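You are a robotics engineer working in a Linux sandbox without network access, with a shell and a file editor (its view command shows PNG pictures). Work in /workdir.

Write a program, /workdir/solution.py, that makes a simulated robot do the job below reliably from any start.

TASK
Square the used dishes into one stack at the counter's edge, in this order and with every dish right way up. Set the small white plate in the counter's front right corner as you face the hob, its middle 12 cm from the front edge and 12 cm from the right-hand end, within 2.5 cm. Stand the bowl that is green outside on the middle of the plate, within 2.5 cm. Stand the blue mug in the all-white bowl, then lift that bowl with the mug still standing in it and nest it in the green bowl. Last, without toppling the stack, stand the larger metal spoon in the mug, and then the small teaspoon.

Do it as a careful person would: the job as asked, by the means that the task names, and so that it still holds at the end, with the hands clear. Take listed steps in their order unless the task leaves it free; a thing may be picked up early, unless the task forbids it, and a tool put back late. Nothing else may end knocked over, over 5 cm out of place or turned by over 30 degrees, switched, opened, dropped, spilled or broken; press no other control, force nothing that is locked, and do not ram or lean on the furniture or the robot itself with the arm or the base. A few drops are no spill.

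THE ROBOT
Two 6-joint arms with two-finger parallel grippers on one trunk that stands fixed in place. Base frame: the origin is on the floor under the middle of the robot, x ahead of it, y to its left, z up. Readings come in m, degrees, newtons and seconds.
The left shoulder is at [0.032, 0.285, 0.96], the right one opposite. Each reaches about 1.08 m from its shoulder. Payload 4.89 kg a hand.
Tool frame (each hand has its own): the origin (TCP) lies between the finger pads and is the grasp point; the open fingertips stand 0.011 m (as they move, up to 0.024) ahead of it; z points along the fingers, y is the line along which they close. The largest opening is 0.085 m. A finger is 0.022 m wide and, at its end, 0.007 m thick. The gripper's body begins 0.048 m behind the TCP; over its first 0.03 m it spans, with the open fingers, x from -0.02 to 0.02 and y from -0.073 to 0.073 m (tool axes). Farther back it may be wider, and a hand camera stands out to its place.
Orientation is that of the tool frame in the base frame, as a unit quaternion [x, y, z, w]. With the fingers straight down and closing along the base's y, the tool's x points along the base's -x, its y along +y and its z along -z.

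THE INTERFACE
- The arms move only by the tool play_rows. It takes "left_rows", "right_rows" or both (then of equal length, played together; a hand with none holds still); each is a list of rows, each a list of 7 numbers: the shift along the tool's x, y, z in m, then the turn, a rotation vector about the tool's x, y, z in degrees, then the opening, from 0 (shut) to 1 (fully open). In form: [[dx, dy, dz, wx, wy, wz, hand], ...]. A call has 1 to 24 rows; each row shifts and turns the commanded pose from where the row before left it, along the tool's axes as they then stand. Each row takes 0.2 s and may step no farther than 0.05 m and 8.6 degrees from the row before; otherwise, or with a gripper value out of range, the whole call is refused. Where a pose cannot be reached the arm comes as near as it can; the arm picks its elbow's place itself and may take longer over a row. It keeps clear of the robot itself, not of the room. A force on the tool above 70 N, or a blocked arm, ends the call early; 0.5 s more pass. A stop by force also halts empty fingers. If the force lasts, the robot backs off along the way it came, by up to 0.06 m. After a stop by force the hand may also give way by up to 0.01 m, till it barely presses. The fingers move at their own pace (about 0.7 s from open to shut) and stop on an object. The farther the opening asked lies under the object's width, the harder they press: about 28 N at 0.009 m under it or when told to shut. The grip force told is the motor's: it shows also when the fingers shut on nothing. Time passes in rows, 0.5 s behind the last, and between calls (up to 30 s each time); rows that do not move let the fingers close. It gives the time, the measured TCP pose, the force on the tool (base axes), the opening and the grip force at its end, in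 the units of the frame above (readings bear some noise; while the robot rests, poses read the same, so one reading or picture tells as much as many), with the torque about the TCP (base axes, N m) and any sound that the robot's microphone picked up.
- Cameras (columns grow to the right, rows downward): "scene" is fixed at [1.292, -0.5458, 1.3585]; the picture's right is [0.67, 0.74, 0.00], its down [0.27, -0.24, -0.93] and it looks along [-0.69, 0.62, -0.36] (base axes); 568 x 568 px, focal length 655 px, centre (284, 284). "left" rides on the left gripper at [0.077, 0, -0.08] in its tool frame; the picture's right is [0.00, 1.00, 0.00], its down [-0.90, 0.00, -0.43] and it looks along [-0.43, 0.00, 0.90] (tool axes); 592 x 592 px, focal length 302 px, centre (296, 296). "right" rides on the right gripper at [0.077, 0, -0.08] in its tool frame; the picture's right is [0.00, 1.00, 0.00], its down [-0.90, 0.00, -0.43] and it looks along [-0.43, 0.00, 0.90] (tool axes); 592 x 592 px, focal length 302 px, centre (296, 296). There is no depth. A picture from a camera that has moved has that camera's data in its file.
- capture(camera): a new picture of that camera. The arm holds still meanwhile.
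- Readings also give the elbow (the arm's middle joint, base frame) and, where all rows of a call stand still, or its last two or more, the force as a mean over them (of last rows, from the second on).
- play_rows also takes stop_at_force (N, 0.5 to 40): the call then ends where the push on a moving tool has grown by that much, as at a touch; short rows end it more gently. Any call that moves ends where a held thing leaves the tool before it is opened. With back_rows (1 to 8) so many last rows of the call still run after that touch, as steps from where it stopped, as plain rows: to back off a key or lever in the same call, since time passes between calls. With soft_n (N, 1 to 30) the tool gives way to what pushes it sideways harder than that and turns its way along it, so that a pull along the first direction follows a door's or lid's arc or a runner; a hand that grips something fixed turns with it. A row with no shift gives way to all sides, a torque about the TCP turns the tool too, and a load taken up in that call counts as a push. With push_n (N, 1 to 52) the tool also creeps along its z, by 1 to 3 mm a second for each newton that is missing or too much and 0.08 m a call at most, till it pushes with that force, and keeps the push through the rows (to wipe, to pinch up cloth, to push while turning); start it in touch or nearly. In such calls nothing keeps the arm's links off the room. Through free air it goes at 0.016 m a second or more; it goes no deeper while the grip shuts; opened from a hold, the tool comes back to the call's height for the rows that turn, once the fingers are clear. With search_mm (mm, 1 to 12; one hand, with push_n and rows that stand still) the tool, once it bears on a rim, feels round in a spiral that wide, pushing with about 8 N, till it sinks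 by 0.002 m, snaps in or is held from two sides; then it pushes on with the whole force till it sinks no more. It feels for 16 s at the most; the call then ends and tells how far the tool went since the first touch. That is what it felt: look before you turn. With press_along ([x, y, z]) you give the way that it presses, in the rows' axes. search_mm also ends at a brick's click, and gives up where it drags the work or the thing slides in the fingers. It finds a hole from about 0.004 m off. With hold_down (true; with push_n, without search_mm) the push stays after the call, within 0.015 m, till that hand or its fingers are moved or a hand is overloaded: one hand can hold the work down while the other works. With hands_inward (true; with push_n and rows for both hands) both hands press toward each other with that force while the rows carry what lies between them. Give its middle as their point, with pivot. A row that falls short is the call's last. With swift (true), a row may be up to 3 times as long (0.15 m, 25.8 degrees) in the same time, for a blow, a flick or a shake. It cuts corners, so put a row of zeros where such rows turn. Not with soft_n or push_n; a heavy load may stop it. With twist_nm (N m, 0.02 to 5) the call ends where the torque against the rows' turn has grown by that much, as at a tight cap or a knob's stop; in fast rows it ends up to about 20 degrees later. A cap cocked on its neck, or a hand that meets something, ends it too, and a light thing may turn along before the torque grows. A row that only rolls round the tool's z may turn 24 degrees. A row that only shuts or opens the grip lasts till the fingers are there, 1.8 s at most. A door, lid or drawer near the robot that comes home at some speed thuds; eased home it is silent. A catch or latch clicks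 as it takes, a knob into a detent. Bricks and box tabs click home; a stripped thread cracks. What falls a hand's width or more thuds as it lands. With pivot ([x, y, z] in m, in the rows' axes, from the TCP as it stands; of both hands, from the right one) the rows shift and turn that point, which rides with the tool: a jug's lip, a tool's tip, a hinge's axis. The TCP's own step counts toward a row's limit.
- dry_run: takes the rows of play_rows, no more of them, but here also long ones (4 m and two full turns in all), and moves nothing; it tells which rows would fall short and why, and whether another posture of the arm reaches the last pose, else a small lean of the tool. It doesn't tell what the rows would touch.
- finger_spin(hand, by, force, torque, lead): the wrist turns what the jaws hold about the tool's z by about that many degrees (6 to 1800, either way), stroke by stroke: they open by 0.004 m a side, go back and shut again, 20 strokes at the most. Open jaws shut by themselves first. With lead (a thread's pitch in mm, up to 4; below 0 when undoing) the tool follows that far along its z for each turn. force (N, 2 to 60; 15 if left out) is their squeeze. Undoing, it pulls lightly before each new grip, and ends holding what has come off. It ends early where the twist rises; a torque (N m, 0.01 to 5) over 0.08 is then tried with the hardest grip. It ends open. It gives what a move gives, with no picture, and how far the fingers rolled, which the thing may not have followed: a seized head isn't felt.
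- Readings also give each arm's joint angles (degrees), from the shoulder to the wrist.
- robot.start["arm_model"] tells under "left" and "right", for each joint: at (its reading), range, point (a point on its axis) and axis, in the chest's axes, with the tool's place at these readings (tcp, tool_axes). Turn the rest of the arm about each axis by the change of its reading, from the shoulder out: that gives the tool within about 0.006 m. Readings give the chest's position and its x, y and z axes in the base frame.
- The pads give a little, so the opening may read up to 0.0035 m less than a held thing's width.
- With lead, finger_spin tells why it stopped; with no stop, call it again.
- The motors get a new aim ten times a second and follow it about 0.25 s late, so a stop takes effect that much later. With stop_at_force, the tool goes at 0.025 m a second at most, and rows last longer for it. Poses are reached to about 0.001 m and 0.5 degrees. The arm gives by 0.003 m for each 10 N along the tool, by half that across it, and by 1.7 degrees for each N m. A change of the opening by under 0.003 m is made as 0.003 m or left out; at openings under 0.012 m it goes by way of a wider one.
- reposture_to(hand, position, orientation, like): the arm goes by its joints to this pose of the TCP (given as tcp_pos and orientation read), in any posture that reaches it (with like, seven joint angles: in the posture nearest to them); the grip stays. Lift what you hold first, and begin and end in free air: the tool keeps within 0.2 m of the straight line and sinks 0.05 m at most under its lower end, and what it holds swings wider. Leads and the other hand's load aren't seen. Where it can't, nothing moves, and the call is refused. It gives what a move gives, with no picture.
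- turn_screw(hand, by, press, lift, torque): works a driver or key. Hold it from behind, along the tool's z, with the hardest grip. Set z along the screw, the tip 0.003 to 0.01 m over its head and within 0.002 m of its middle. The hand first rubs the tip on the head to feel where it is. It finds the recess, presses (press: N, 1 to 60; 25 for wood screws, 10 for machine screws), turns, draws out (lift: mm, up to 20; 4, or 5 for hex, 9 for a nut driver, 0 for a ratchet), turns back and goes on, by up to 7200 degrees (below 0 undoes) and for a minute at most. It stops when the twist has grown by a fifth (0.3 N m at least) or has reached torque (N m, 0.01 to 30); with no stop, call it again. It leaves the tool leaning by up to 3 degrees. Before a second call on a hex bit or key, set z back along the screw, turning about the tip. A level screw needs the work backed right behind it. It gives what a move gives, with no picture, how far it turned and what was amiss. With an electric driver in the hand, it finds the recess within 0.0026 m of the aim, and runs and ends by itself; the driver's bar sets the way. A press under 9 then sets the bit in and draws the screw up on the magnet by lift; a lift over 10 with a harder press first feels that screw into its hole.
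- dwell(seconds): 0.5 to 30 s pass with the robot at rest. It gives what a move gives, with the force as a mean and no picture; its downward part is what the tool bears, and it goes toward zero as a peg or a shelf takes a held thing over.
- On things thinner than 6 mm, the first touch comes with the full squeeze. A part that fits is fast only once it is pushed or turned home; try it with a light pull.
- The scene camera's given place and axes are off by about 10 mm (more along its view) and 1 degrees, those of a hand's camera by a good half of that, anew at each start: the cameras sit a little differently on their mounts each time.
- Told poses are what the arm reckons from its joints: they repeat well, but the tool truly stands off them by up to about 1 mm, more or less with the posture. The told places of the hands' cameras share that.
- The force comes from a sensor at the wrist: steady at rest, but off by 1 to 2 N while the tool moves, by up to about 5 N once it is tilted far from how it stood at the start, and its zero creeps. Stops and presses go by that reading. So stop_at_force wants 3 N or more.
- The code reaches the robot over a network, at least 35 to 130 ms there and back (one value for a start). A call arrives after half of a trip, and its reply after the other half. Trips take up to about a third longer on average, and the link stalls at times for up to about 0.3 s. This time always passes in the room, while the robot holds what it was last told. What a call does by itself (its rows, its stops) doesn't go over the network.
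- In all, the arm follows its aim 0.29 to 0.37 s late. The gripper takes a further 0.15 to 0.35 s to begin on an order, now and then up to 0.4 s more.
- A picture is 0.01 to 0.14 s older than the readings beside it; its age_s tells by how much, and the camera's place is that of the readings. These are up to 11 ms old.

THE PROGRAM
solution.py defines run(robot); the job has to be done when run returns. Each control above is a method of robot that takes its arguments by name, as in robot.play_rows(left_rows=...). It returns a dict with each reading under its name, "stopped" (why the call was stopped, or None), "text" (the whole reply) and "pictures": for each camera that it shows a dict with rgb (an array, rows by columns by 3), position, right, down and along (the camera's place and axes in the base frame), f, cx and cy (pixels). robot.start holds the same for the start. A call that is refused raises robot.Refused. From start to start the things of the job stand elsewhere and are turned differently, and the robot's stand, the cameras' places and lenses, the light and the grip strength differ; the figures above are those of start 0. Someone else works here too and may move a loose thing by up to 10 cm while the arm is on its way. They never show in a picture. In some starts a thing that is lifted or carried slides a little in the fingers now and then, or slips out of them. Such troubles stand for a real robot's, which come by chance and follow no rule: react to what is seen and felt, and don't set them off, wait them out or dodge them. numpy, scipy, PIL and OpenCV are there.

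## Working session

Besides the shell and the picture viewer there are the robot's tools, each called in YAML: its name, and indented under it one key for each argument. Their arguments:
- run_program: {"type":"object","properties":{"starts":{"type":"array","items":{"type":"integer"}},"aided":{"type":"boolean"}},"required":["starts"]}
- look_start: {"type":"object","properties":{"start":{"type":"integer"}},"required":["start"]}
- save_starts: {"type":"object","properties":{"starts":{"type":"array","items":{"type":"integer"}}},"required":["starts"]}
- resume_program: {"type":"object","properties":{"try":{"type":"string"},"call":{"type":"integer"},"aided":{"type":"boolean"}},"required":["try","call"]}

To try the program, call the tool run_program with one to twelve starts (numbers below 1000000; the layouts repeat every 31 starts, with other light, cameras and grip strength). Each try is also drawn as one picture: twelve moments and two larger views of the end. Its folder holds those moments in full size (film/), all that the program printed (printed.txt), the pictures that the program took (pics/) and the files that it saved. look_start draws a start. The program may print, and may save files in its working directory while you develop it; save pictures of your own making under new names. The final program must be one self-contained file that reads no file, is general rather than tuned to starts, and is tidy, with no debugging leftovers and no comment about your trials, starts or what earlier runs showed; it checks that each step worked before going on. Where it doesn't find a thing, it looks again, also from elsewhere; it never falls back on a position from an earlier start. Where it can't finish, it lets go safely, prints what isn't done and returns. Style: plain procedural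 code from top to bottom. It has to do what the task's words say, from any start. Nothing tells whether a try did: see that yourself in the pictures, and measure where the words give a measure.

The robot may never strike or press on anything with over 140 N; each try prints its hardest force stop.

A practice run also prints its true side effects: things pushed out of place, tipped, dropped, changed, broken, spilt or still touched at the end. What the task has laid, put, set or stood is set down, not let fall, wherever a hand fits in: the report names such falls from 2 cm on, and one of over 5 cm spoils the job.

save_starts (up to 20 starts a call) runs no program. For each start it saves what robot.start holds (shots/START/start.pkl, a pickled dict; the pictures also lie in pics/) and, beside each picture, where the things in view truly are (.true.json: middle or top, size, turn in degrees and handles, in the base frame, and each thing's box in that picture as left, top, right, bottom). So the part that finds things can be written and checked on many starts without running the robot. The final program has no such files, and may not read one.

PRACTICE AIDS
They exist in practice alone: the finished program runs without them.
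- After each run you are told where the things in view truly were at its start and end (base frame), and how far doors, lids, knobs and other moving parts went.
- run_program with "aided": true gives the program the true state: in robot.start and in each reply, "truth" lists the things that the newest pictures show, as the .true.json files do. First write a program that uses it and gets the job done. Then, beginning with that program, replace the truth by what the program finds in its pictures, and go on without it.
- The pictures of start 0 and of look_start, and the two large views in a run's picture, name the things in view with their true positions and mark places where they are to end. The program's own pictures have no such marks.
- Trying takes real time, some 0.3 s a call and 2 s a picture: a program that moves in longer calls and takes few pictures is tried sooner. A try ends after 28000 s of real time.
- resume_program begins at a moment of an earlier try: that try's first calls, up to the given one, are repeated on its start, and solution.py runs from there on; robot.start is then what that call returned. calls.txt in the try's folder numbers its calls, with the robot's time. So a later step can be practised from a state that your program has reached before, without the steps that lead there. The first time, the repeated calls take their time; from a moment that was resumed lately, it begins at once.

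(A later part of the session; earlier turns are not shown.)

```bash
cd /workdir; cat src/a_head.py src/b_vision.py src/c_spoons.py
```

```text
"""Stack a plate, two bowls, a mug and two spoons in the front right corner of the counter.

Lengths are in metres, angles in degrees and places in the base frame. A dish is known by
the middle of its rim, a spoon by the end of its handle and the heading of its head.
"""
import itertools
from types import SimpleNamespace

import cv2
import numpy as np
from scipy.optimize import least_squares
from scipy.spatial.transform import Rotation, Slerp

X, Y, UP = np.eye(3)
FLAT = X + Y
HANDS = ('left', 'right')

PLATE, GREEN, WHITE, MUG = 'plate', 'green bowl', 'white bowl', 'mug'
SPOON, TEASPOON = 'large spoon', 'teaspoon'
RADIUS = {PLATE: 0.1, GREEN: 0.0743, WHITE: 0.075, MUG: 0.0387}
HEIGHT = {PLATE: 0.02, GREEN: 0.068, WHITE: 0.068, MUG: 0.095}
LENGTH = {SPOON: 0.189, TEASPOON: 0.14}
# A lying spoon from the end of its handle: place, half width and height, in thousandths of its length.
SPOON_SHAPE = np.array([
    [0, 0, 10], [10, 23, 11], [42, 35, 15], [210, 34, 36], [320, 29, 52], [420, 24, 70], [530, 20, 83],
    [645, 19, 88], [677, 25, 82], [698, 53, 76], [720, 72, 74], [741, 86, 72], [783, 100, 70],
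    [831, 105, 68], [889, 97, 66], [931, 83, 65], [974, 58, 64], [995, 30, 63], [1000, 0, 63]]) / 1000


# ---------------------------------------------------------------- geometry

def norm(vectors):
    return np.linalg.norm(vectors, axis=-1)


def unit(vectors):
    return vectors / (norm(vectors)[..., None] + 1e-12)


def turn(axis, angle):
    return Rotation.from_rotvec(np.radians(angle) * unit(np.asarray(axis, float))).as_matrix()


def heading(angle):
    angle = np.radians(angle)
    return np.stack([np.cos(angle), np.sin(angle), 0 * angle], -1)


def bearing(vector):
    return np.degrees(np.arctan2(vector[..., 1], vector[..., 0]))


def wrap(angle):
    return (angle + 180) % 360 - 180


def tool(yaw, pitch=0, roll=0):
    """Tool axes: fingers down, then swung up by pitch towards the heading yaw."""
    return turn(UP, yaw) @ turn(Y, 180 - pitch) @ turn(UP, roll)


# ---------------------------------------------------------------- cameras

def make_view(hand, picture, opening):
    """A picture with the part that the fingers leave free and its log brightness."""
    rgb = picture['rgb'].astype(np.float32)
    smooth = cv2.GaussianBlur(rgb, (0, 0), 0.8)
    row, column = np.mgrid[:rgb.shape[0], :rgb.shape[1]]
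    down = (row - picture['cy']) / picture['f']
    aside = np.abs(column - picture['cx']) / picture['f']
    between = (aside < 4.2 * opening - 0.03) & (down < 0.75)
    beside = (aside > 5.5 * opening + 0.2) & (down < 0.35)
    told = np.column_stack([picture['right'], picture['down'], picture['along']])
    return SimpleNamespace(
        hand=hand, rgb=smooth, free=((down < 0.08) | between | beside).astype(np.float32),
        white=np.log(smooth.min(2) + 12), grey=np.log(smooth.mean(2) + 12),
        told=(np.array(picture['position']), told), eye=np.array(picture['position']), axes=told,
        f=picture['f'], centre=np.array([picture['cx'], picture['cy']]) - 0.5)


def remount(view, mount):
    """Correct a view by how its camera sits: a shift and a rotation vector in camera axes."""
    eye, axes = view.told
    view.eye = eye + axes @ mount[:3]
    view.axes = axes @ Rotation.from_rotvec(mount[3:]).as_matrix()


def project(view, points):
    local = (points - view.eye) @ view.axes
    depth = local[..., 2:]
    return np.where(depth > 0.02, view.centre + view.f * local[..., :2] / np.maximum(depth, 0.02), -99)


def on_level(view, pixels, height):
    """The points at that height which these pixels show."""
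    rays = np.column_stack([(pixels - view.centre) / view.f, np.ones(len(pixels))]) @ view.axes.T
    return view.eye + rays * (height - view.eye[2]) / rays[:, 2:]


def sample(image, pixels):
    """The image's values at an array of pixels (at least 2-D), zero outside it."""
    grid = pixels.reshape(len(pixels), -1, 2).astype(np.float32)
    values = cv2.remap(image, grid, None, cv2.INTER_LINEAR)
    return values.reshape(pixels.shape[:-1] + image.shape[2:])


def seen(view, pixels):
    return sample(view.free, pixels) > 0.99


def level_grid(middle, span, height, step):
    """A square grid of points at one height: rows run along x, columns along y."""
    offsets = np.arange(-span, span + step / 2, step)
    return np.array([middle[0], middle[1], height]) + offsets[:, None, None] * X + offsets[None, :, None] * Y


def matched_pixels(views):
    """Pixels that show the same speck in two views, for all pairs of views."""
    sift = cv2.SIFT_create(nfeatures=2500, contrastThreshold=0.012)
    found = []
    for view in views:
        image = (16 * np.sqrt(view.rgb.mean(2))).clip(0, 255).astype(np.uint8)
        points, codes = sift.detectAndCompute(image, view.free.astype(np.uint8))
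        found.append((np.array([point.pt for point in points]) - 0.25, codes))
    pairs = []
    for i, j in itertools.combinations(range(len(views)), 2):
        if min(len(found[i][0]), len(found[j][0])) < 20 or norm(views[i].eye - views[j].eye) > 0.5:
            continue
        best = cv2.BFMatcher().knnMatch(found[i][1], found[j][1], k=2)
        kept = np.array([(a.queryIdx, a.trainIdx) for a, b in best if a.distance < 0.8 * b.distance])
        if len(kept) >= 12:
            pairs.append((views[i], views[j], found[i][0][kept[:, 0]], found[j][0][kept[:, 1]]))
    return pairs


def calibrate(views):
    """The counter's height and the mounts of both hand cameras, from the grain of the counter."""
    def gaps(pairs, height):
        return [(on_level(a, at_a, height) - on_level(b, at_b, height))[:, :2] for a, b, at_a, at_b in pairs]

    def misfit(guess):
        for view in views:
            remount(view, guess[1:7] if view.hand == 'left' else guess[7:])
        return np.concatenate([np.concatenate(gaps(pairs, guess[0])).ravel() * 1000, guess[1:] * 30])

    matches = matched_pixels(views)
    if not matches:
        return None
    lowest = min(view.eye[2] for view in views)
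    levels = np.arange(lowest - 0.6, lowest - 0.1, 0.005)
    top = max(levels, key=lambda z: np.exp(-(norm(np.concatenate(gaps(matches, z))) / 0.012) ** 2).sum())
    guess = np.r_[top, np.zeros(12)]
    for limit in (0.03, 0.004, 0.0015):
        pairs = []
        for (a, b, at_a, at_b), gap in zip(matches, gaps(matches, guess[0])):
            good = (norm(gap) < limit) & (norm(on_level(a, at_a, guess[0]) - a.eye) < 0.65)
            if good.sum() >= 8:
                pairs.append((a, b, at_a[good], at_b[good]))
        support = [sum(len(at_a) for a, b, at_a, _ in pairs if a.hand == b.hand == hand) for hand in HANDS]
        if min(support) < 80:
            return None
        guess = least_squares(misfit, guess, loss='cauchy', f_scale=limit * 250, x_scale=0.01).x
        misfit(guess)
    return guess[0], {'left': guess[1:7], 'right': guess[7:]}


# ---------------------------------------------------------------- finding the corner and the dishes

def find_corner(views, top):
    """The counter's front right corner and the directions of its right-hand end and front edge."""
    step, side = 0.002, 130
    square = level_grid([0, 0], 0.45, 0, step)
    best = (0, None)
    for skew in range(-6, 7):
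        grid = square @ turn(UP, skew).T + [0.55, -0.35, top]
        total, count = np.zeros((2, 2) + grid.shape[:2])
        for view in views:
            pixels = project(view, grid)
            image = cv2.blur(sample(view.grey, pixels), (3, 3))
            valid = cv2.erode(seen(view, pixels).astype(np.uint8), np.ones((9, 9), np.uint8))
            for axis in (0, 1):
                drop = np.roll(image, 2, axis) - np.roll(image, -2, axis)
                total[axis] += np.clip(drop, -0.5, 0.5) * valid
                count[axis] += valid
        edge = total / (count + 1)
        front = cv2.blur(edge[0], (side, 1), anchor=(0, 0), borderType=cv2.BORDER_CONSTANT)
        end = cv2.blur(edge[1], (1, side), anchor=(0, 0), borderType=cv2.BORDER_CONSTANT)
        score = np.sqrt(front.clip(0) * end.clip(0))
        if score.max() > best[0]:
            best = (score.max(), (grid.reshape(-1, 3)[score.argmax()], heading(skew), heading(skew + 90)))
    return best[1] if best[0] > 0.1 else None


def rim_candidates(views, radius, height, middle, span):
    """The likeliest middles of a bright rim of this size, the best first."""
    step = radius / 30
    grid = level_grid(middle, span + radius + 0.01, height, step)
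    offsets = level_grid([0, 0], 34, 0, 1)[..., :2]
    ring = np.exp(-0.5 * ((norm(offsets) - 30) / 0.9) ** 2).astype(np.float32)
    ring /= ring.sum()
    total, count = np.zeros((2,) + grid.shape[:2])
    for view in views:
        pixels = project(view, grid)
        valid = cv2.erode(seen(view, pixels).astype(np.float32), np.ones((5, 5), np.uint8))
        valid *= norm((grid - view.eye) * FLAT) < 1.7 * (view.eye[2] - height) + radius
        slope = np.stack(np.gradient(cv2.GaussianBlur(sample(view.white, pixels), (0, 0), 0.8)), -1)
        slope *= (valid / (norm(slope) + 0.05))[..., None]
        for axis in (0, 1):
            inward = (-ring * unit(offsets)[..., axis]).astype(np.float32)
            total += cv2.filter2D(slope[..., axis], -1, inward, borderType=cv2.BORDER_CONSTANT)
        count += cv2.filter2D(valid, -1, ring, borderType=cv2.BORDER_CONSTANT)
    score = total / (count + 0.5)
    peaks = (score == cv2.dilate(score, np.ones((21, 21)))) & (score > 0.12)
    peaks &= norm(grid[..., :2] - middle[:2]) < span
    return grid[peaks][np.argsort(-score[peaks])][:6]


def rim_points(pose, radius):
    """Points round a rim whose pose is its middle and a small tilt about x and y in radians."""
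    tilt = Rotation.from_rotvec([pose[3], pose[4], 0]).as_matrix()
    return pose[:3] + radius * heading(np.arange(0, 360, 3)) @ tilt.T


def rim_edges(view, pose, radius, reach):
    """Where the picture darkens outwards within reach of the rim: indices, pixels and normals."""
    points = rim_points(pose, radius)
    pixels = project(view, points)
    along = unit(np.roll(pixels, -1, 0) - np.roll(pixels, 1, 0))
    normals = along[:, ::-1] * [1, -1]
    normals *= np.sign(np.sum(normals * (pixels - pixels.mean(0))))
    width = np.maximum(2.0, reach * view.f / norm(points - view.eye))
    offsets = np.linspace(-1, 1, 41) * width[:, None]
    line = pixels[:, None] + offsets[..., None] * normals[:, None]
    inner, outer = (sample(view.white, line + shift * normals[:, None]) for shift in (-0.8, 0.8))
    drop = np.exp(inner) - np.exp(outer)
    index, peak = np.arange(len(pixels)), drop.argmax(1)
    visible = seen(view, line[:, ::10]).all(1) & seen(view, line[:, -1:] + 2 * normals[:, None])[:, 0]
    good = visible & (peak > 0) & (peak < 40) & ((inner - outer)[index, peak] > 0.035)
    return index[good], line[index, peak][good], normals[good], visible.sum()


def fit_rim(views, middle, radius, loose, tilt, axis=UP, reach=0.008):
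    """Fit a rim to the pictures. Its height may give by about loose and its tilt by tilt degrees.

    Returns its middle, its axis and the share of the rim in view that the pictures bear out.
    """
    start = np.r_[middle, np.cross(UP, axis)[:2]]
    stiffness = 2 / np.array([1, 1, loose, np.radians(tilt), np.radians(tilt)])

    def misfit(pose):
        points = rim_points(pose, radius)
        off = [np.sum((project(view, points[index]) - pixels) * normals, 1)
               for view, (index, pixels, normals, _) in zip(views, edges)]
        return np.concatenate(off)

    def cost(pose, scale):
        off = misfit(pose) / scale
        return np.r_[np.sign(off) * np.sqrt(np.log1p(off ** 2)), (pose - start) * stiffness]

    pose = start
    for share, scale in ((1, 4.0), (0.5, 2.0), (0.25, 1.0)):
        edges = [rim_edges(view, pose, radius, reach * share) for view in views]
        if sum(len(edge[0]) for edge in edges) < 25:
            return SimpleNamespace(middle=np.array(middle), axis=UP, support=0.0)
        pose = least_squares(cost, pose, args=(scale,), x_scale=[1, 1, 1, 10, 10], max_nfev=20).x
    support = np.sum(np.abs(misfit(pose)) < 1.2) / max(70, sum(edge[3] for edge in edges))
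    axis = Rotation.from_rotvec([pose[3], pose[4], 0]).apply(UP)
    return SimpleNamespace(middle=pose[:3], axis=axis, support=support)


def is_blue(rgb):
    return (rgb[..., 2] > 1.45 * rgb[..., 0] + 4) & (rgb[..., 2] > 1.3 * rgb[..., 1] + 3)


def is_green(rgb):
    return (rgb[..., 1] > 1.45 * rgb[..., 0] + 4) & (rgb[..., 1] > 1.3 * rgb[..., 2] + 4)


def wall_share(views, name, middle, coloured):
    """The share of a dish's outer wall that has this colour, or None if no view shows the wall."""
    outward = heading(np.arange(0, 360, 6))
    taper = 0 if name == MUG else 0.3
    points = middle + (RADIUS[name] - 0.014 * taper) * outward - 0.014 * UP
    colours = []
    for view in views:
        facing = np.sum(unit(view.eye - points) * unit(outward - taper * UP), 1) > 0.15
        pixels = project(view, points)[:, None]
        colours.extend(coloured(sample(view.rgb, pixels))[facing & seen(view, pixels)[:, 0], 0])
    return np.mean(colours) if len(colours) >= 8 else None


def handle_bearing(views, middle, expected):
    """The heading of the mug's handle: where it is seen, or else where the mug hides it."""
    angles = np.arange(0, 360, 4)
    bow = [(0.050, 0.019), (0.058, 0.019), (0.066, 0.024), (0.071, 0.035), (0.069, 0.05), (0.06, 0.065)]
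    points = np.stack([middle + out * heading(angles) - below * UP for out, below in bow], 1)
    rim = rim_points(np.r_[middle, 0, 0], RADIUS[MUG] + 0.003)
    votes, count = np.zeros((2, len(angles)))
    for view in views:
        body = project(view, np.vstack([rim, rim - HEIGHT[MUG] * UP]))
        if body.min() == -99:
            continue
        clear = view.free.copy()
        cv2.fillConvexPoly(clear, cv2.convexHull(body.astype(np.int32)), 0)
        pixels = project(view, points)
        valid = sample(clear, pixels) > 0.99
        votes += (is_blue(sample(view.rgb, pixels)) & valid).sum(1)
        count += valid.sum(1)
    score = (votes + 0.6 + 0.1 * np.cos(np.radians(angles - expected))) / (count + 2)
    return angles[sum(np.roll(score, shift) for shift in (-1, 0, 1)).argmax()]


# ---------------------------------------------------------------- finding the spoons

def spoon_outline(name):
    """Points round a spoon (x towards its head, z up), their outward normals, and the part of each.

    Parts 0 and 1 are the two sides of the handle, 2 and 3 those of the head.
    """
    loop = np.vstack([SPOON_SHAPE, SPOON_SHAPE[-2::-1] * [1, -1, 1]]) * LENGTH[name]
    run = np.r_[0, np.cumsum(norm(np.diff(loop, axis=0)))]
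    points, before, after = (
        np.column_stack([np.interp((np.arange(80) + shift) * run[-1] / 80, run, part) for part in loop.T])
        for shift in (0.5, 0.2, 0.8))
    return points, unit(np.cross(UP, after - before)), 2 * (points[:, 0] > 0.68 * LENGTH[name]) + (points[:, 1] < 0)


def outline_contrast(view, points, normals):
    """How sharply the picture changes across an outline (0 to 1), best if darker outside, and where it shows."""
    gap = normals * norm(points - view.eye)[..., None] * 1.3 / view.f
    pixels = [project(view, points + shift * gap) for shift in (-1, 1, 3)]
    inner, outer, beyond = (sample(view.grey, at) for at in pixels)
    drop = np.maximum(inner - outer, 0.6 * (outer - inner))
    valid = seen(view, pixels[2])
    return drop / (drop + np.abs(outer - beyond) + 0.12) * valid, valid


def fit_spoon(views, name, end, yaw, reach=0.006):
    """Fit a lying spoon to the pictures: the end of its handle, its heading and how well it fits."""
    points, normals, parts = spoon_outline(name)
    half = LENGTH[name] / 2
    middle = end + half * heading(yaw)
    steps = np.array(list(itertools.product(np.linspace(-1, 1, 9), repeat=3)))
    for size in (reach, reach / 3, reach / 9):
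        yaws = yaw + np.degrees(steps[:, 2] * size / half)
        middles = middle + steps * FLAT * size
        axes = np.stack([heading(yaws), heading(yaws + 90), np.tile(UP, (len(yaws), 1))], 1)
        outline = middles[:, None] + (points - half * X) @ axes
        total, count = np.sum([outline_contrast(view, outline, normals @ axes) for view in views], 0)
        member = parts[:, None] == np.arange(4)
        score = (total @ member / np.maximum(count @ member, 0.8 * member.sum(0))).prod(1) ** 0.25
        middle, yaw = middles[score.argmax()], yaws[score.argmax()]
    return SimpleNamespace(end=middle - half * heading(yaw), yaw=wrap(yaw), score=score.max())


def spot_spoon(views, name, middle, span):
    """The best fit of a spoon that lies on the counter within span of a place on it."""
    step, pad, levels = 0.002, 52, np.array([0.004, 0.009, 0.014])
    fields = []
    for level in levels:
        grid = level_grid(middle, span + pad * step, middle[2] + level, step)
        total, count = np.zeros(grid.shape[:2] + (2,), np.float32), 0.5
        for view in views:
            pixels = project(view, grid)
            valid = cv2.erode(seen(view, pixels).astype(np.float32), np.ones((5, 5), np.uint8))[..., None]
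            slope = np.stack(np.gradient(cv2.GaussianBlur(sample(view.grey, pixels), (0, 0), 0.7)), -1)
            total += valid * slope / (norm(slope)[..., None] + 0.08)
            count = count + valid
        fields.append(np.moveaxis(total / count, -1, 0).copy())
    points, normals, parts = spoon_outline(name)
    layers = np.abs(points[:, 2:] - levels).argmin(1)
    inner = grid[pad:-pad, pad:-pad]
    size, guesses = len(inner), []
    for yaw in range(0, 360, 3):
        cells = np.rint((points - LENGTH[name] / 2 * X) @ turn(UP, yaw).T / step).astype(int) + pad
        sums = np.zeros((4, size, size), np.float32)
        for (i, j, _), (nx, ny, _), layer, part in zip(cells, (normals @ turn(UP, yaw).T).tolist(), layers, parts):
            slope = fields[layer][:, i:i + size, j:j + size]
            sums[part] -= nx * slope[0] + ny * slope[1]
        score = (sums.clip(0) + 1).prod(0)
        guesses.append((score.max(), yaw, inner.reshape(-1, 3)[score.argmax()] - levels[-1] * UP))
    guesses.sort(key=lambda guess: -guess[0])
    fits = [fit_spoon(views, name, at - LENGTH[name] / 2 * heading(yaw), yaw) for _, yaw, at in guesses[:6]]
    return max(fits, key=lambda fit: fit.score)
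```

```bash
cd /workdir; cat src/d_motion.py
```

```text
# ---------------------------------------------------------------- the arms and the room they need

SHOULDER = np.array([0.06, -0.42, 0.96])
JOINT_RANGE = np.array([[-170, 170], [-95, 112], [8, 160], [-20, 230], [12, 168], [-175, 175]])
CAMERA = np.array([0.077, 0, -0.08])
FINGERTIP = 0.0237
# The hand as balls in tool axes: x, y, z and radius. The first six are the fingers and knuckles.
HAND_BALLS = np.array([
    [0, 0.012, 0.012, 0.011], [0, -0.012, 0.012, 0.011], [0, 0.024, -0.025, 0.016], [0, -0.024, -0.025, 0.016],
    [0, 0.048, -0.063, 0.02], [0, -0.048, -0.063, 0.02], [0, 0, -0.09, 0.04], [0, 0, -0.13, 0.045],
    [0, 0, -0.18, 0.045], [0.08, 0, -0.095, 0.03]])
ARM_RADII = np.array([0.055, 0.055, 0.055, 0.045, 0.045, 0.06, 0.07, 0.055, 0.07, 0.08])
# Room left for whatever else stands at the back: from this far behind the front edge, this high.
BACK_ROOM = np.array([[0, 0], [0.29, 0.032], [0.41, 0.085], [0.41, 0.19]])


class Trouble(Exception):
    """Something went wrong that a fresh try at the step may mend."""


def dot(a, b):
    return np.sum(a * b, -1)


def posture(hand, pos, rot):
    """Joint angles for tool poses (nan out of reach), and the middles of balls that cover hand and arm."""
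    flip = np.array([1, -1 if hand == 'left' else 1, 1])
    palm = pos[..., None, :] + np.einsum('...ij,kj->...ki', rot, HAND_BALLS[:, :3])
    thumb, finger = rot[..., 0] * flip, rot[..., 2] * flip
    wrist = pos * flip - 0.242 * finger - SHOULDER
    with np.errstate(invalid='ignore'):
        swivel = bearing(wrist) - np.degrees(np.arcsin(0.134 / norm(wrist * FLAT)))
        ahead, aside = heading(swivel), heading(swivel + 90)
        dip = np.arctan2(-dot(finger, ahead), -finger[..., 2])
        out, high = dot(wrist, ahead) - 0.1 * np.cos(dip), wrist[..., 2] + 0.1 * np.sin(dip)
        bend = np.arccos((out ** 2 + high ** 2 - 0.425 ** 2 - 0.392 ** 2) / (2 * 0.425 * 0.392))
        sway = np.arccos(dot(finger, aside))
    lean = np.arctan2(out, high) - np.arctan2(0.392 * np.sin(bend), 0.425 + 0.392 * np.cos(bend))
    forward = np.cos(dip) * dot(thumb, ahead) - np.sin(dip) * thumb[..., 2]
    upward = np.sin(dip) * dot(thumb, ahead) + np.cos(dip) * thumb[..., 2]
    roll = np.arctan2(np.sin(sway) * dot(thumb, aside) + np.cos(sway) * upward, -forward)
    angles = np.degrees(np.stack([np.radians(swivel), lean, bend, lean + bend - dip, sway, roll], -1))
    elbow = 0.425 * (np.sin(lean)[..., None] * ahead + np.cos(lean)[..., None] * UP)
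    cuff, offset = out[..., None] * ahead + high[..., None] * UP, 0.136 * aside
    links = [wrist, cuff + offset, cuff, (2 * cuff + elbow) / 3, (cuff + 2 * elbow) / 3, elbow,
             elbow + offset, elbow / 2 + offset, offset, 0 * offset]
    return angles, np.concatenate([palm, (np.stack(links, -2) + SHOULDER) * flip], -2)


def other(hand):
    return HANDS[hand == 'left']


def rest_pose(hand):
    return np.array([0.4, 0.62 if hand == 'left' else -0.62, 1.2]), tool(0)


def freedom(hand, angles, balls):
    """How far postures are from the joints' ends in degrees, or -1 where the robot would touch itself."""
    radii = np.r_[HAND_BALLS[:, 3], ARM_RADII]
    idle = posture(other(hand), *rest_pose(other(hand)))[1]
    apart = norm(balls[..., :15, None, :] - idle) - radii[:15, None] - radii
    folded = norm(balls[..., :10, None, :] - balls[..., None, 13:, :]) - radii[:10, None] - radii[13:]
    spare = np.minimum(angles - JOINT_RANGE[:, 0], JOINT_RANGE[:, 1] - angles).min(-1)
    return np.where((apart.min((-1, -2)) > 0.015) & (folded.min((-1, -2)) > 0.01), spare, -1)


def obstacles(w, skip):
    """What stands on the counter, as upright cylinders: x, y, the height of the top and the radius."""
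    found = [[*rim.middle, RADIUS[name]] for name, rim in w.rim.items() if name not in skip]
    if MUG in w.rim and MUG not in skip:
        mouth = w.rim[MUG].middle
        found.append([*(mouth + 0.06 * heading(w.handle) - 0.012 * UP), 0.018])
        found += [[*(mouth + 0.055 * heading(lean) + 0.07 * UP), 0.025]
                  for name, lean in w.standing.items() if name not in skip]
    return np.array(found).reshape(-1, 4)


def gaps(w, middles, radii, depths, skip):
    """The level and the upright gap from each part to each obstacle, the counter and its back first.

    A part reaches by its radius to the sides and by its depth downwards.
    """
    things = obstacles(w, skip)
    level = np.concatenate([BACK_ROOM[:, 0] - ((middles - w.corner) @ w.inward)[..., None],
                            norm(middles[..., None, :2] - things[:, :2]) - things[:, 3]], -1)
    upright = (middles[..., 2] - depths)[..., None] - np.r_[w.top + BACK_ROOM[:, 1], things[:, 2]]
    return level - radii[:, None], upright


def body_gaps(w, balls, skip):
    """The gaps of the hand, wrist and forearm. Only the arm is kept above the tallest pots."""
    radii = np.r_[HAND_BALLS[:, 3], ARM_RADII[:5]]
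    level, upright = gaps(w, balls[..., :15, :], radii, radii, skip)
    upright[..., :8, 3] = upright[..., 9, 3] = 1
    return level, upright


def strain(w, hand, pos, rot, skip=()):
    """The cost of tool poses for being tight or awkward (inf if impossible), and their joint angles."""
    angles, balls = posture(hand, pos, rot)
    spare = freedom(hand, angles, balls)
    level, upright = body_gaps(w, balls, skip)
    upright[..., :6, :3] = upright[..., 6, 0] = 1
    room = np.maximum(level, upright).min((-1, -2))
    cost = np.clip(1 - spare / 30, 0, 1) ** 2 + np.clip(1 - room / 0.03, 0, None) ** 2
    return np.where((spare > 3) & (room > -0.012), cost, np.inf), angles


# ---------------------------------------------------------------- moving

def tcp(w, hand):
    return np.array(w.read[hand + '_tcp_pos']), Rotation.from_quat(w.read[hand + '_orientation']).as_matrix()


def sweep(start, begin, pos, rot, spin=0, bow=0):
    """Poses from one to another: turning about the upright, by spin more than needed, and bowed sideways."""
    quaternion = Rotation.from_matrix(rot @ begin.T).as_quat()
    twist = wrap(np.degrees(2 * np.arctan2(quaternion[2], quaternion[3])))
    swing = Rotation.from_matrix(turn(UP, -twist) @ rot @ begin.T).as_rotvec()
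    count = int(max(norm(pos - start) / 0.015, abs(twist + spin) / 4, np.degrees(norm(swing)) / 4)) + 2
    share = np.linspace(0, 1, count)[:, None]
    places = start + share * (pos - start) + bow * np.sin(np.pi * share) * np.cross(UP, pos - start)
    turns = Rotation.from_rotvec(np.radians(twist + spin) * share * UP) * Rotation.from_rotvec(share * swing)
    return places, turns.as_matrix() @ begin


def route(w, hand, pos, rot):
    """The lowest way to a pose that leaves room under the hand and its load, or None."""
    start, begin = tcp(w, hand)
    load = w.load
    margin, skip = (0.015, load.skip) if load else (0.03, ())
    best = (np.inf, None)
    for spin, bow in itertools.product((0, 360, -360), (0, 0.12, -0.12, 0.25, -0.25)):
        places, axes = sweep(start, begin, pos, rot, spin, bow)
        level, upright = body_gaps(w, posture(hand, places, axes)[1], skip)
        lift = np.where(level < margin, margin - upright, 0).max((1, 2)).clip(0)
        cost = abs(spin) / 720 + abs(bow) / 20
        if load:
            middles = places[:, None] + np.einsum('nij,kj->nki', axes, load.parts[:, :3])
            level, upright = gaps(w, middles, load.parts[:, 3], load.parts[:, 4], skip)
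            upright[..., 3] = 1
            upright[..., 0] -= 0.015
            lift = np.maximum(lift, np.where(level < 0.012, margin - upright, 0).max((1, 2)))
            inside = np.minimum((middles - w.corner) @ w.inward, (middles - w.corner) @ w.along).mean(1)
            cost += np.clip(0.15 - inside, 0, None).mean()
        else:
            lift = np.maximum(lift, w.top + HEIGHT[MUG] + 0.045 - places[:, 2])
        index = np.arange(len(lift))
        places = places + (lift - 0.012 * np.abs(index - index[:, None])).max(1)[:, None] * UP
        places, axes = np.vstack([start, places, pos]), np.concatenate([[begin], axes, [rot]])
        angles, balls = posture(hand, places, axes)
        spare = freedom(hand, angles, balls)
        cost += places[:, 2].mean()
        if spare.min() > 0 and np.abs(np.diff(angles, axis=0)).max() < 60 and cost < best[0]:
            best = (cost, (places, axes))
    return best[1]


def play(w, hand, rows, **options):
    """Play rows; tell whether they ended at a touch. A lost load or a blocked arm is trouble."""
    for first in range(0, len(rows), 24):
        w.read = w.robot.play_rows(**{hand + '_rows': rows[first:first + 24]}, **options)
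        stopped = w.read['stopped'] or ''
        if w.load and w.load.hand == hand and ('left the tool' in stopped or w.read[hand + '_grip_width'] < 0.001):
            name = w.load.name
            lose_load(w)
            raise Trouble(f'the {name} slipped out of the fingers')
        if 'as much as was asked' in stopped:
            return True
        if stopped:
            raise Trouble(f'the {hand} arm was stopped')
    return False


def follow(w, hand, places, axes, step, touch=None):
    """Take the tool through poses by rows of up to step; tell whether a push of touch newtons ended it."""
    turns = Rotation.from_matrix(axes)
    swings = np.degrees((turns[:-1].inv() * turns[1:]).magnitude())
    effort = np.maximum(norm(np.diff(places, axis=0)) / step, swings / min(7.5, 250 * step))
    effort = np.r_[0, np.cumsum(effort + 1e-6)]
    paces = np.ones(int(effort[-1]) + 1)
    if touch is None:
        paces = np.r_[0.3, 0.65, paces[1:], 0.65, 0.3]
    marks = np.minimum(np.r_[0, np.cumsum(paces)] / paces.sum(), 1) * effort[-1]
    stops = np.column_stack([np.interp(marks, effort, part) for part in places.T])
    turns = Slerp(effort, turns)(marks)
    rows = np.column_stack([turns[:-1].inv().apply(np.diff(stops, axis=0)),
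                            (turns[:-1].inv() * turns[1:]).as_rotvec(degrees=True),
                            np.full(len(paces), w.opening[hand])])
    if play(w, hand, rows.tolist(), **({'stop_at_force': touch} if touch else {})):
        return True
    pos, rot = tcp(w, hand)
    if norm(pos - places[-1]) > 0.01 or np.trace(rot.T @ axes[-1]) < 2.99:
        raise Trouble(f'the {hand} arm fell short')
    return False


def slide(w, hand, pos, rot=None, step=0.015, touch=None):
    """Move the tool straight to a pose; tell whether it was stopped by a touch."""
    start, begin = tcp(w, hand)
    return follow(w, hand, *sweep(start, begin, pos, begin if rot is None else rot), step, touch)


def travel(w, hand, pos, rot):
    """Bring a hand to a pose over whatever lies between, with the other hand at rest."""
    if w.busy == other(hand):
        rest(w)
    w.busy = hand
    step = 0.022 if w.load else 0.04
    way = route(w, hand, pos, rot)
    if way is None and not (w.load and w.load.name in RADIUS):
        midway = np.array([0.55, np.clip(tcp(w, hand)[0][1], -0.3, 0.4), w.top + 0.2])
        upright = route(w, hand, midway, tool(bearing(midway - rest_pose(hand)[0] * Y)))
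        if upright is not None:
            follow(w, hand, *upright, step)
            way = route(w, hand, pos, rot)
    if way is None:
        raise Trouble(f'the {hand} arm has no way to go')
    follow(w, hand, *way, step)


def rest(w):
    """Put the working hand aside."""
    if w.busy:
        travel(w, w.busy, *rest_pose(w.busy))
        w.busy = None


def set_fingers(w, hand, opening):
    w.opening[hand] = opening
    play(w, hand, [[0, 0, 0, 0, 0, 0, opening]] * 3)


def back_off(w, hand, distance=0.045):
    pos, rot = tcp(w, hand)
    slide(w, hand, pos - distance * rot[:, 2])


def look(w, hand):
    view = make_view(hand, w.robot.capture(camera=hand)['pictures'][hand], w.read[hand + '_grip_width'])
    remount(view, w.mounts[hand])
    return view


def look_at(w, place, distance, pitch, avoid=()):
    """A picture of a place, from a heading well away from those to avoid; also that heading."""
    sight = unit(np.array([-0.15, 0, 1]))
    options = list(itertools.product(range(-180, 180, 20), (0, 12, 24)))
    rot = np.array([tool(yaw, pitch + more) for yaw, more in options])
    pos = place - rot @ (distance * sight + CAMERA)
    penalty = [more / 20 + 3 * sum(abs(wrap(yaw - used)) < 50 for used in avoid) for yaw, more in options]
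    choices = []
    for hand in HANDS:
        cost, angles = strain(w, hand, pos, rot)
        turning = np.abs(angles - posture(hand, *tcp(w, hand))[0]).max(1)
        cost = np.nan_to_num(cost + penalty + turning / 180 + (hand != w.busy), nan=np.inf, posinf=np.inf)
        choices.append((cost.min(), hand, cost.argmin()))
    cost, hand, best = min(choices)
    if np.isinf(cost):
        return None, 0
    travel(w, hand, pos[best], rot[best])
    return look(w, hand), options[best][0]
```

```bash
cd /workdir; cat src/e_dishes.py
```

```text
# ---------------------------------------------------------------- keeping track of the dishes

def survey(w):
    """Look over the counter with both hands; learn the cameras' mounts, the counter and the dishes."""
    tour = {'right': [(0.50, -0.22, 1.20, 0, 0), (0.56, -0.36, 1.16, 65, 10), (0.66, -0.25, 1.16, 0, -20),
                      (0.62, -0.10, 1.16, -65, 5), (0.58, -0.22, 1.14, 0, 22)],
            'left': [(0.52, 0.18, 1.20, 0, 0), (0.52, 0.36, 1.15, 65, 5), (0.60, 0.48, 1.14, 0, -20),
                     (0.54, 0.58, 1.16, -65, 10), (0.50, 0.45, 1.14, 0, 15)]}
    views = [make_view(hand, w.read['pictures'][hand], w.read[hand + '_grip_width']) for hand in HANDS]
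    slide(w, 'left', *rest_pose('left'), step=0.04)
    for shift in (0 * X, 0.05 * UP - 0.08 * X, 0.03 * (X - Y + UP)):
        for hand, stops in tour.items():
            for *place, yaw, pitch in stops:
                slide(w, hand, place + shift, tool(yaw, pitch), step=0.04)
                views.append(look(w, hand))
            slide(w, hand, *rest_pose(hand), step=0.04)
        counter = calibrate(views)
        corner = counter and find_corner([view for view in views if view.hand == 'right'], counter[0])
        if corner:
            break
    else:
        raise Trouble("the counter's corner is not to be seen")
    (w.top, w.mounts), (w.corner, w.inward, w.along) = counter, corner
    for name in (MUG, GREEN, WHITE, PLATE):
        middle = w.corner + 0.3 * w.inward + 0.5 * w.along + HEIGHT[name] * UP
        spot_dish(w, views[2:], name, middle, 0.7)
    for name in (MUG, GREEN, WHITE, PLATE):
        if name not in w.rim:
            search_dish(w, name)


def unhidden(w, view, name, level):
    """The view without what the other dishes hide of a rim at this level."""
    free = view.free.copy()
    for cover, rim in w.rim.items():
        above = min(HEIGHT[cover], rim.middle[2] - level)
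        if cover == name or above < 0.01:
            continue
        body = np.vstack([
            rim_points(np.r_[rim.middle - depth * rim.axis, np.cross(UP, rim.axis)[:2]],
                       0.003 + RADIUS[cover] * np.sqrt(1 - (cover != MUG) * 0.8 * (depth / HEIGHT[cover]) ** 2))
            for depth in np.linspace(0, above, 4)])
        pixels = project(view, body)
        pixels = pixels[(pixels != -99).all(1)].clip(-3000, 3000)
        if len(pixels):
            cv2.fillConvexPoly(free, cv2.convexHull(pixels.astype(np.int32)), 0)
    return SimpleNamespace(**{**vars(view), 'free': free})


def looks_like(w, views, name, rim):
    """Whether a rim belongs to this dish, by its outer colour or else by where the dishes were."""
    if name == PLATE:
        return True
    share = wall_share(views, name, rim.middle, is_blue if name == MUG else is_green)
    if share is not None:
        return share < 0.25 if name == WHITE else share > 0.35
    return name in w.rim and norm((rim.middle - w.rim[name].middle) * FLAT) < 0.12


def spot_dish(w, views, name, middle=None, span=0.13):
    """Find a dish in the pictures where it was, or else near there; note it and tell whether it was found."""
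    known = middle is None
    middle = w.rim[name].middle if known else middle
    views = [unhidden(w, view, name, middle[2]) for view in views]

    def guesses():
        if known:
            yield middle
        if span:
            yield from rim_candidates(views, RADIUS[name], middle[2], middle, span)

    for guess in guesses():
        near = [view for view in views if norm((view.eye - guess) * FLAT) < 2 * (view.eye - guess)[2] + 0.05]
        rim = fit_rim(near, guess, RADIUS[name], loose=0.003, tilt=4)
        if rim.support > 0.5 and looks_like(w, near, name, rim):
            if name == MUG:
                stayed = name in w.rim and norm(rim.middle - w.rim[name].middle) < 0.006
                w.mug_views = w.mug_views * stayed + near
                w.handle = handle_bearing(w.mug_views, rim.middle, w.handle)
            w.rim[name] = rim
            return True
    return False


def lookouts(w, last):
    """Places to search: round the last known one from three sides, then all along the counter."""
    row = [w.corner + depth * w.inward + run * w.along
           for depth in (0.15, 0.42) for run in np.arange(0.15, 1.3, 0.22)]
    if last is None:
        return row
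    return [last] * 3 + sorted(row, key=lambda place: norm(place - last))


def search_dish(w, name):
    """Look for a dish with an empty hand, from one place after another."""
    last = w.rim[name].middle if name in w.rim else None
    levels = [w.top + HEIGHT[name]]
    if last is not None and abs(last[2] - levels[0]) > 0.004:
        levels.insert(0, last[2])
    used = []
    for place in lookouts(w, last):
        view, yaw = look_at(w, place * FLAT + levels[0] * UP, 0.27, 18, used if place is last else ())
        used.append(yaw)
        if view and (place is last and spot_dish(w, [view], name, span=0) or any(
                spot_dish(w, [view], name, place * FLAT + level * UP, 0.2) for level in levels)):
            w.unsure.discard(name)
            return
    raise Trouble(f'the {name} is nowhere to be seen')


def follow_load(w):
    """Bring the record of the carried dishes up to date with the hand."""
    pos, rot = tcp(w, w.load.hand)
    for name, (middle, axis) in w.load.rims.items():
        w.rim[name] = SimpleNamespace(middle=pos + rot @ middle, axis=rot @ axis)
    if MUG in w.load.rims:
        w.handle = bearing(rot @ w.load.handle)


def note_load(w, hand, name, names):
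    """Record how the named dishes sit in the hand, and the room that they need."""
    pos, rot = tcp(w, hand)
    rims = {dish: (rot.T @ (w.rim[dish].middle - pos), rot.T @ w.rim[dish].axis) for dish in names}
    parts = [[*rims[name][0], RADIUS[name], HEIGHT[name] + 0.01 * (name != MUG)]]
    handle = rot.T @ heading(w.handle)
    if name == MUG:
        parts.append([*(rims[name][0] + 0.06 * handle), 0.018, 0.08])
    w.load = SimpleNamespace(hand=hand, name=name, skip=names, rims=rims, handle=handle, parts=np.array(parts))


def lose_load(w):
    """The load has left the hand: it is to be looked for on the counter below."""
    if w.load.name in RADIUS:
        follow_load(w)
        base = w.rim[w.load.name].middle[2] - HEIGHT[w.load.name]
        for name in w.load.rims:
            w.rim[name] = SimpleNamespace(middle=w.rim[name].middle + (w.top - base) * UP, axis=UP)
    else:
        w.spoon_place[w.load.name] = tcp(w, w.load.hand)[0] * FLAT + w.top * UP
    w.unsure.update(w.load.skip)
    w.load = None


# ---------------------------------------------------------------- moving the dishes

BASE_OF = {GREEN: PLATE, MUG: WHITE, WHITE: GREEN}
# How far a dish's rim stands above that of the dish under it.
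RISE = {GREEN: 0.054, MUG: 0.0405, WHITE: 0.025}
# Rim grips: the radius, the fingers' inward tilt, how deep they reach, and the opening.
RIM_GRIP = {GREEN: (0.0725, 20, 0.02, 0.32), MUG: (0.0365, 0, 0.028, 0.3), WHITE: (0.0725, 24, 0.019, 0.26)}
PLATE_OPENING = 0.19


def seat(w, name, handle=0):
    """Where a dish's rim belongs. The mug stands a little off the middle, to leave room for its handle."""
    if name == PLATE:
        return w.corner + 0.12 * (w.inward + w.along) + HEIGHT[PLATE] * UP
    return w.rim[BASE_OF[name]].middle + RISE[name] * UP - (name == MUG) * 0.0065 * heading(handle)


def in_place(w, name, slack=0.014):
    off = w.rim[name].middle - seat(w, name, w.handle)
    return norm(off * FLAT) < slack + 0.008 * (name == MUG) and abs(off[2]) < 0.009


def dish_grips(w, name):
    """Ways to take a dish: the TCP from the middle of its rim, tool axes, the way in, and a penalty."""
    grips = []
    for angle, side in itertools.product(range(-180, 180, 10), (1, -1)):
        out = heading(angle)
        if name == PLATE:
            rot = tool(angle + 180, 60, 90 * side)
            under = 0.0912 * out + (0.0023 - HEIGHT[PLATE]) * UP
            grips.append((under - FINGERTIP * rot[:, 2] + 0.015 * side * np.sign(side * rot[2, 1]) * rot[:, 1],
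                          rot, -0.04 * out, 0))
            continue
        radius, tilt, depth, _ = RIM_GRIP[name]
        from_handle = abs(wrap(angle - w.handle))
        penalty = 0
        if name == MUG and from_handle < 65:
            continue
        if name == WHITE:
            crowding = (w.rim[MUG].middle - w.rim[WHITE].middle) @ out
            penalty = max(crowding, 0) * 120 + 5 * (from_handle < 55)
        for lean in (0, 15, -15, 30, -30) if name == MUG else (0,):
            rot = tool(angle + 180, tilt, 90 * side) @ turn(Y, lean)
            grips.append((radius * out + (depth - FINGERTIP) * rot[:, 2], rot, 0.045 * rot[:, 2],
                          penalty + abs(lean) / 60))
    return [np.array(column) for column in zip(*grips)]


def plan_dish(w, name):
    """The least awkward way to take a dish and to set it on its seat, turned if that helps."""
    offsets, axes, ways, penalty = dish_grips(w, name)
    carried = (WHITE, MUG) if name == WHITE else (name,)
    skip = carried + ((BASE_OF[name],) if name == WHITE else ())
    middle, target = w.rim[name].middle, seat(w, name, w.handle)
    plans = []
    for hand in HANDS:
        cost, angles = strain(w, hand, middle + offsets, axes, carried)
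        cost = cost + penalty + strain(w, hand, middle + offsets - ways + 0.07 * UP, axes, carried)[0] / 2
        for spin in range(-120, 121, 15):
            spun = turn(UP, spin)
            places = target + offsets @ spun.T
            low, ends = strain(w, hand, places, spun @ axes, skip)
            high = strain(w, hand, places - ways @ spun.T + 0.08 * UP, spun @ axes, skip)[0]
            unwound = np.abs((ends - angles)[:, 5]) < abs(spin) + 110
            total = np.where(unwound, cost + low + high / 2 + abs(spin) / 200, np.inf) + 0.1 * (hand != w.busy)
            plans += [(total[k], hand, spin, k) for k in np.flatnonzero(np.isfinite(total))]
    if not plans:
        raise Trouble(f'the {name} is out of reach')
    _, hand, spin, k = sorted(plans)[min(len(plans) - 1, 25 * w.misses)]
    return SimpleNamespace(hand=hand, offset=offsets[k], rot=axes[k], way=ways[k], spin=spin, carried=carried,
                           opening=PLATE_OPENING if name == PLATE else RIM_GRIP[name][3])


def stays_put(w, hand, name):
    """Look at a dish again; tell whether it stands and is turned as it was."""
    middle, handle = w.rim[name].middle, w.handle
    if not spot_dish(w, [look(w, hand)], name):
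        w.unsure.add(name)
        return False
    return norm(w.rim[name].middle - middle) < 0.01 and abs(wrap(w.handle - handle)) < 25


def take_dish(w, name):
    """Approach a dish, looking again on the way, and grip its rim."""
    for _ in range(5):
        if name in w.unsure:
            search_dish(w, name)
        plan = plan_dish(w, name)
        hand = plan.hand
        w.opening[hand] = plan.opening
        travel(w, hand, w.rim[name].middle + plan.offset - plan.way + 0.07 * UP, plan.rot)
        if not stays_put(w, hand, name):
            continue
        if slide(w, hand, w.rim[name].middle + plan.offset - plan.way, plan.rot, 0.005, touch=6):
            raise Trouble(f'something is in the way of the {name}')
        if stays_put(w, hand, name):
            break
    else:
        raise Trouble(f'the {name} does not stay put')
    middle = w.rim[name].middle.copy()
    if name == PLATE:
        middle[2] = w.top + HEIGHT[PLATE]
    slide(w, hand, middle + plan.offset, plan.rot, 0.005, touch=7)
    if norm(tcp(w, hand)[0] - middle - plan.offset) > 0.004:
        raise Trouble(f'the fingers did not get round the rim of the {name}')
    set_fingers(w, hand, 0)
    if not 0.0015 < w.read[hand + '_grip_width'] < 0.016:
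        raise Trouble(f'the fingers missed the rim of the {name}')
    w.rim[name] = SimpleNamespace(middle=middle, axis=UP)
    note_load(w, hand, name, plan.carried)
    return plan


def gauge_load(w, view):
    """See how the carried dish sits in the fingers now; it may have slid or drooped."""
    follow_load(w)
    hand, name, held = w.load.hand, w.load.name, w.rim[w.load.name]
    pinch = tcp(w, hand)[0]
    hinge = np.cross(UP, unit((held.middle - pinch) * FLAT))
    view = unhidden(w, view, name, held.middle[2])
    fits = [fit_rim([view], pinch + turn(hinge, droop) @ (held.middle - pinch), RADIUS[name], loose=0.01,
                    tilt=12, axis=turn(hinge, droop) @ held.axis) for droop in (0, 7, 14, 21)]
    rim = max(fits, key=lambda fit: fit.support)
    if rim.support > 0.5 and norm(rim.middle - held.middle) < 0.04:
        sag = turn(np.cross(held.axis, rim.axis), np.degrees(norm(np.cross(held.axis, rim.axis))))
        for dish in w.load.skip:
            w.rim[dish] = SimpleNamespace(middle=rim.middle + sag @ (w.rim[dish].middle - held.middle),
                                          axis=sag @ w.rim[dish].axis)
        note_load(w, hand, name, w.load.skip)


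def pose_for(w, rot, middle):
    """The tool pose near these axes that holds the carried dish level with its rim at a place."""
    offset, axis = w.load.rims[w.load.name]
    tilt = np.cross(rot @ axis, UP)
    if norm(tilt) > 0.035:
        rot = Rotation.from_rotvec(tilt).as_matrix() @ rot
    return middle - rot @ offset, rot


def lower_dish(w, rot, middle):
    """Lower the carried dish till it rests with its rim about at a place; tell whether it got there."""
    hand, name = w.load.hand, w.load.name
    pos, rot = pose_for(w, rot, middle)
    slide(w, hand, pos - (0 if name == PLATE else 0.008) * UP, rot, 0.004, touch=7 if name == WHITE else 5)
    follow_load(w)
    return tcp(w, hand)[0][2] - pos[2] < 0.01


def let_go(w, way, opening):
    hand = w.load.hand
    follow_load(w)
    w.load = None
    set_fingers(w, hand, opening)
    slide(w, hand, tcp(w, hand)[0] - way)
    slide(w, hand, tcp(w, hand)[0] + 0.08 * UP, step=0.03)


def carry_over_seat(w, name, rot):
    """Carry a dish to just above its seat, checking the grip and the dish below; give the seat or None."""
    hand = w.load.hand
    if name == PLATE:
        travel(w, hand, *pose_for(w, rot, seat(w, name) + 0.035 * UP))
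        return seat(w, name)
    base, handle = BASE_OF[name], bearing(rot @ w.load.handle)
    for _ in range(4):
        above = seat(w, name, handle) * FLAT + (w.rim[base].middle[2] + HEIGHT[name] + 0.026) * UP
        if norm(above - w.rim[name].middle) < 0.03:
            slide(w, hand, *pose_for(w, rot, above), step=0.006)
        else:
            travel(w, hand, *pose_for(w, rot, above))
        view = look(w, hand)
        gauge_load(w, view)
        if not spot_dish(w, [view], base):
            w.unsure.add(base)
            return None
        if base != WHITE and not in_place(w, base, 0.022):
            return None
        if norm((w.rim[name].middle - seat(w, name, handle)) * FLAT) < 0.004 and w.rim[name].axis[2] > 0.998:
            break
    return seat(w, name, handle)


def stack_dish(w, name):
    """Take a dish, set it on its seat and see where it has come to stand."""
    plan = take_dish(w, name)
    hand, spun = plan.hand, turn(UP, plan.spin)
    w.home = (w.rim[name].middle, plan)
    slide(w, hand, tcp(w, hand)[0] + 0.025 * UP, step=0.008)
    for _ in range(3):
        middle = carry_over_seat(w, name, spun @ plan.rot)
        if middle is None:
            break
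        if lower_dish(w, spun @ plan.rot, middle):
            let_go(w, spun @ plan.way, plan.opening)
            view = look(w, hand)
            for dish in reversed(plan.carried):
                if not spot_dish(w, [view], dish, span=0.05):
                    search_dish(w, dish)
            return
    raise Trouble(f'the {name} did not go onto its seat')
```

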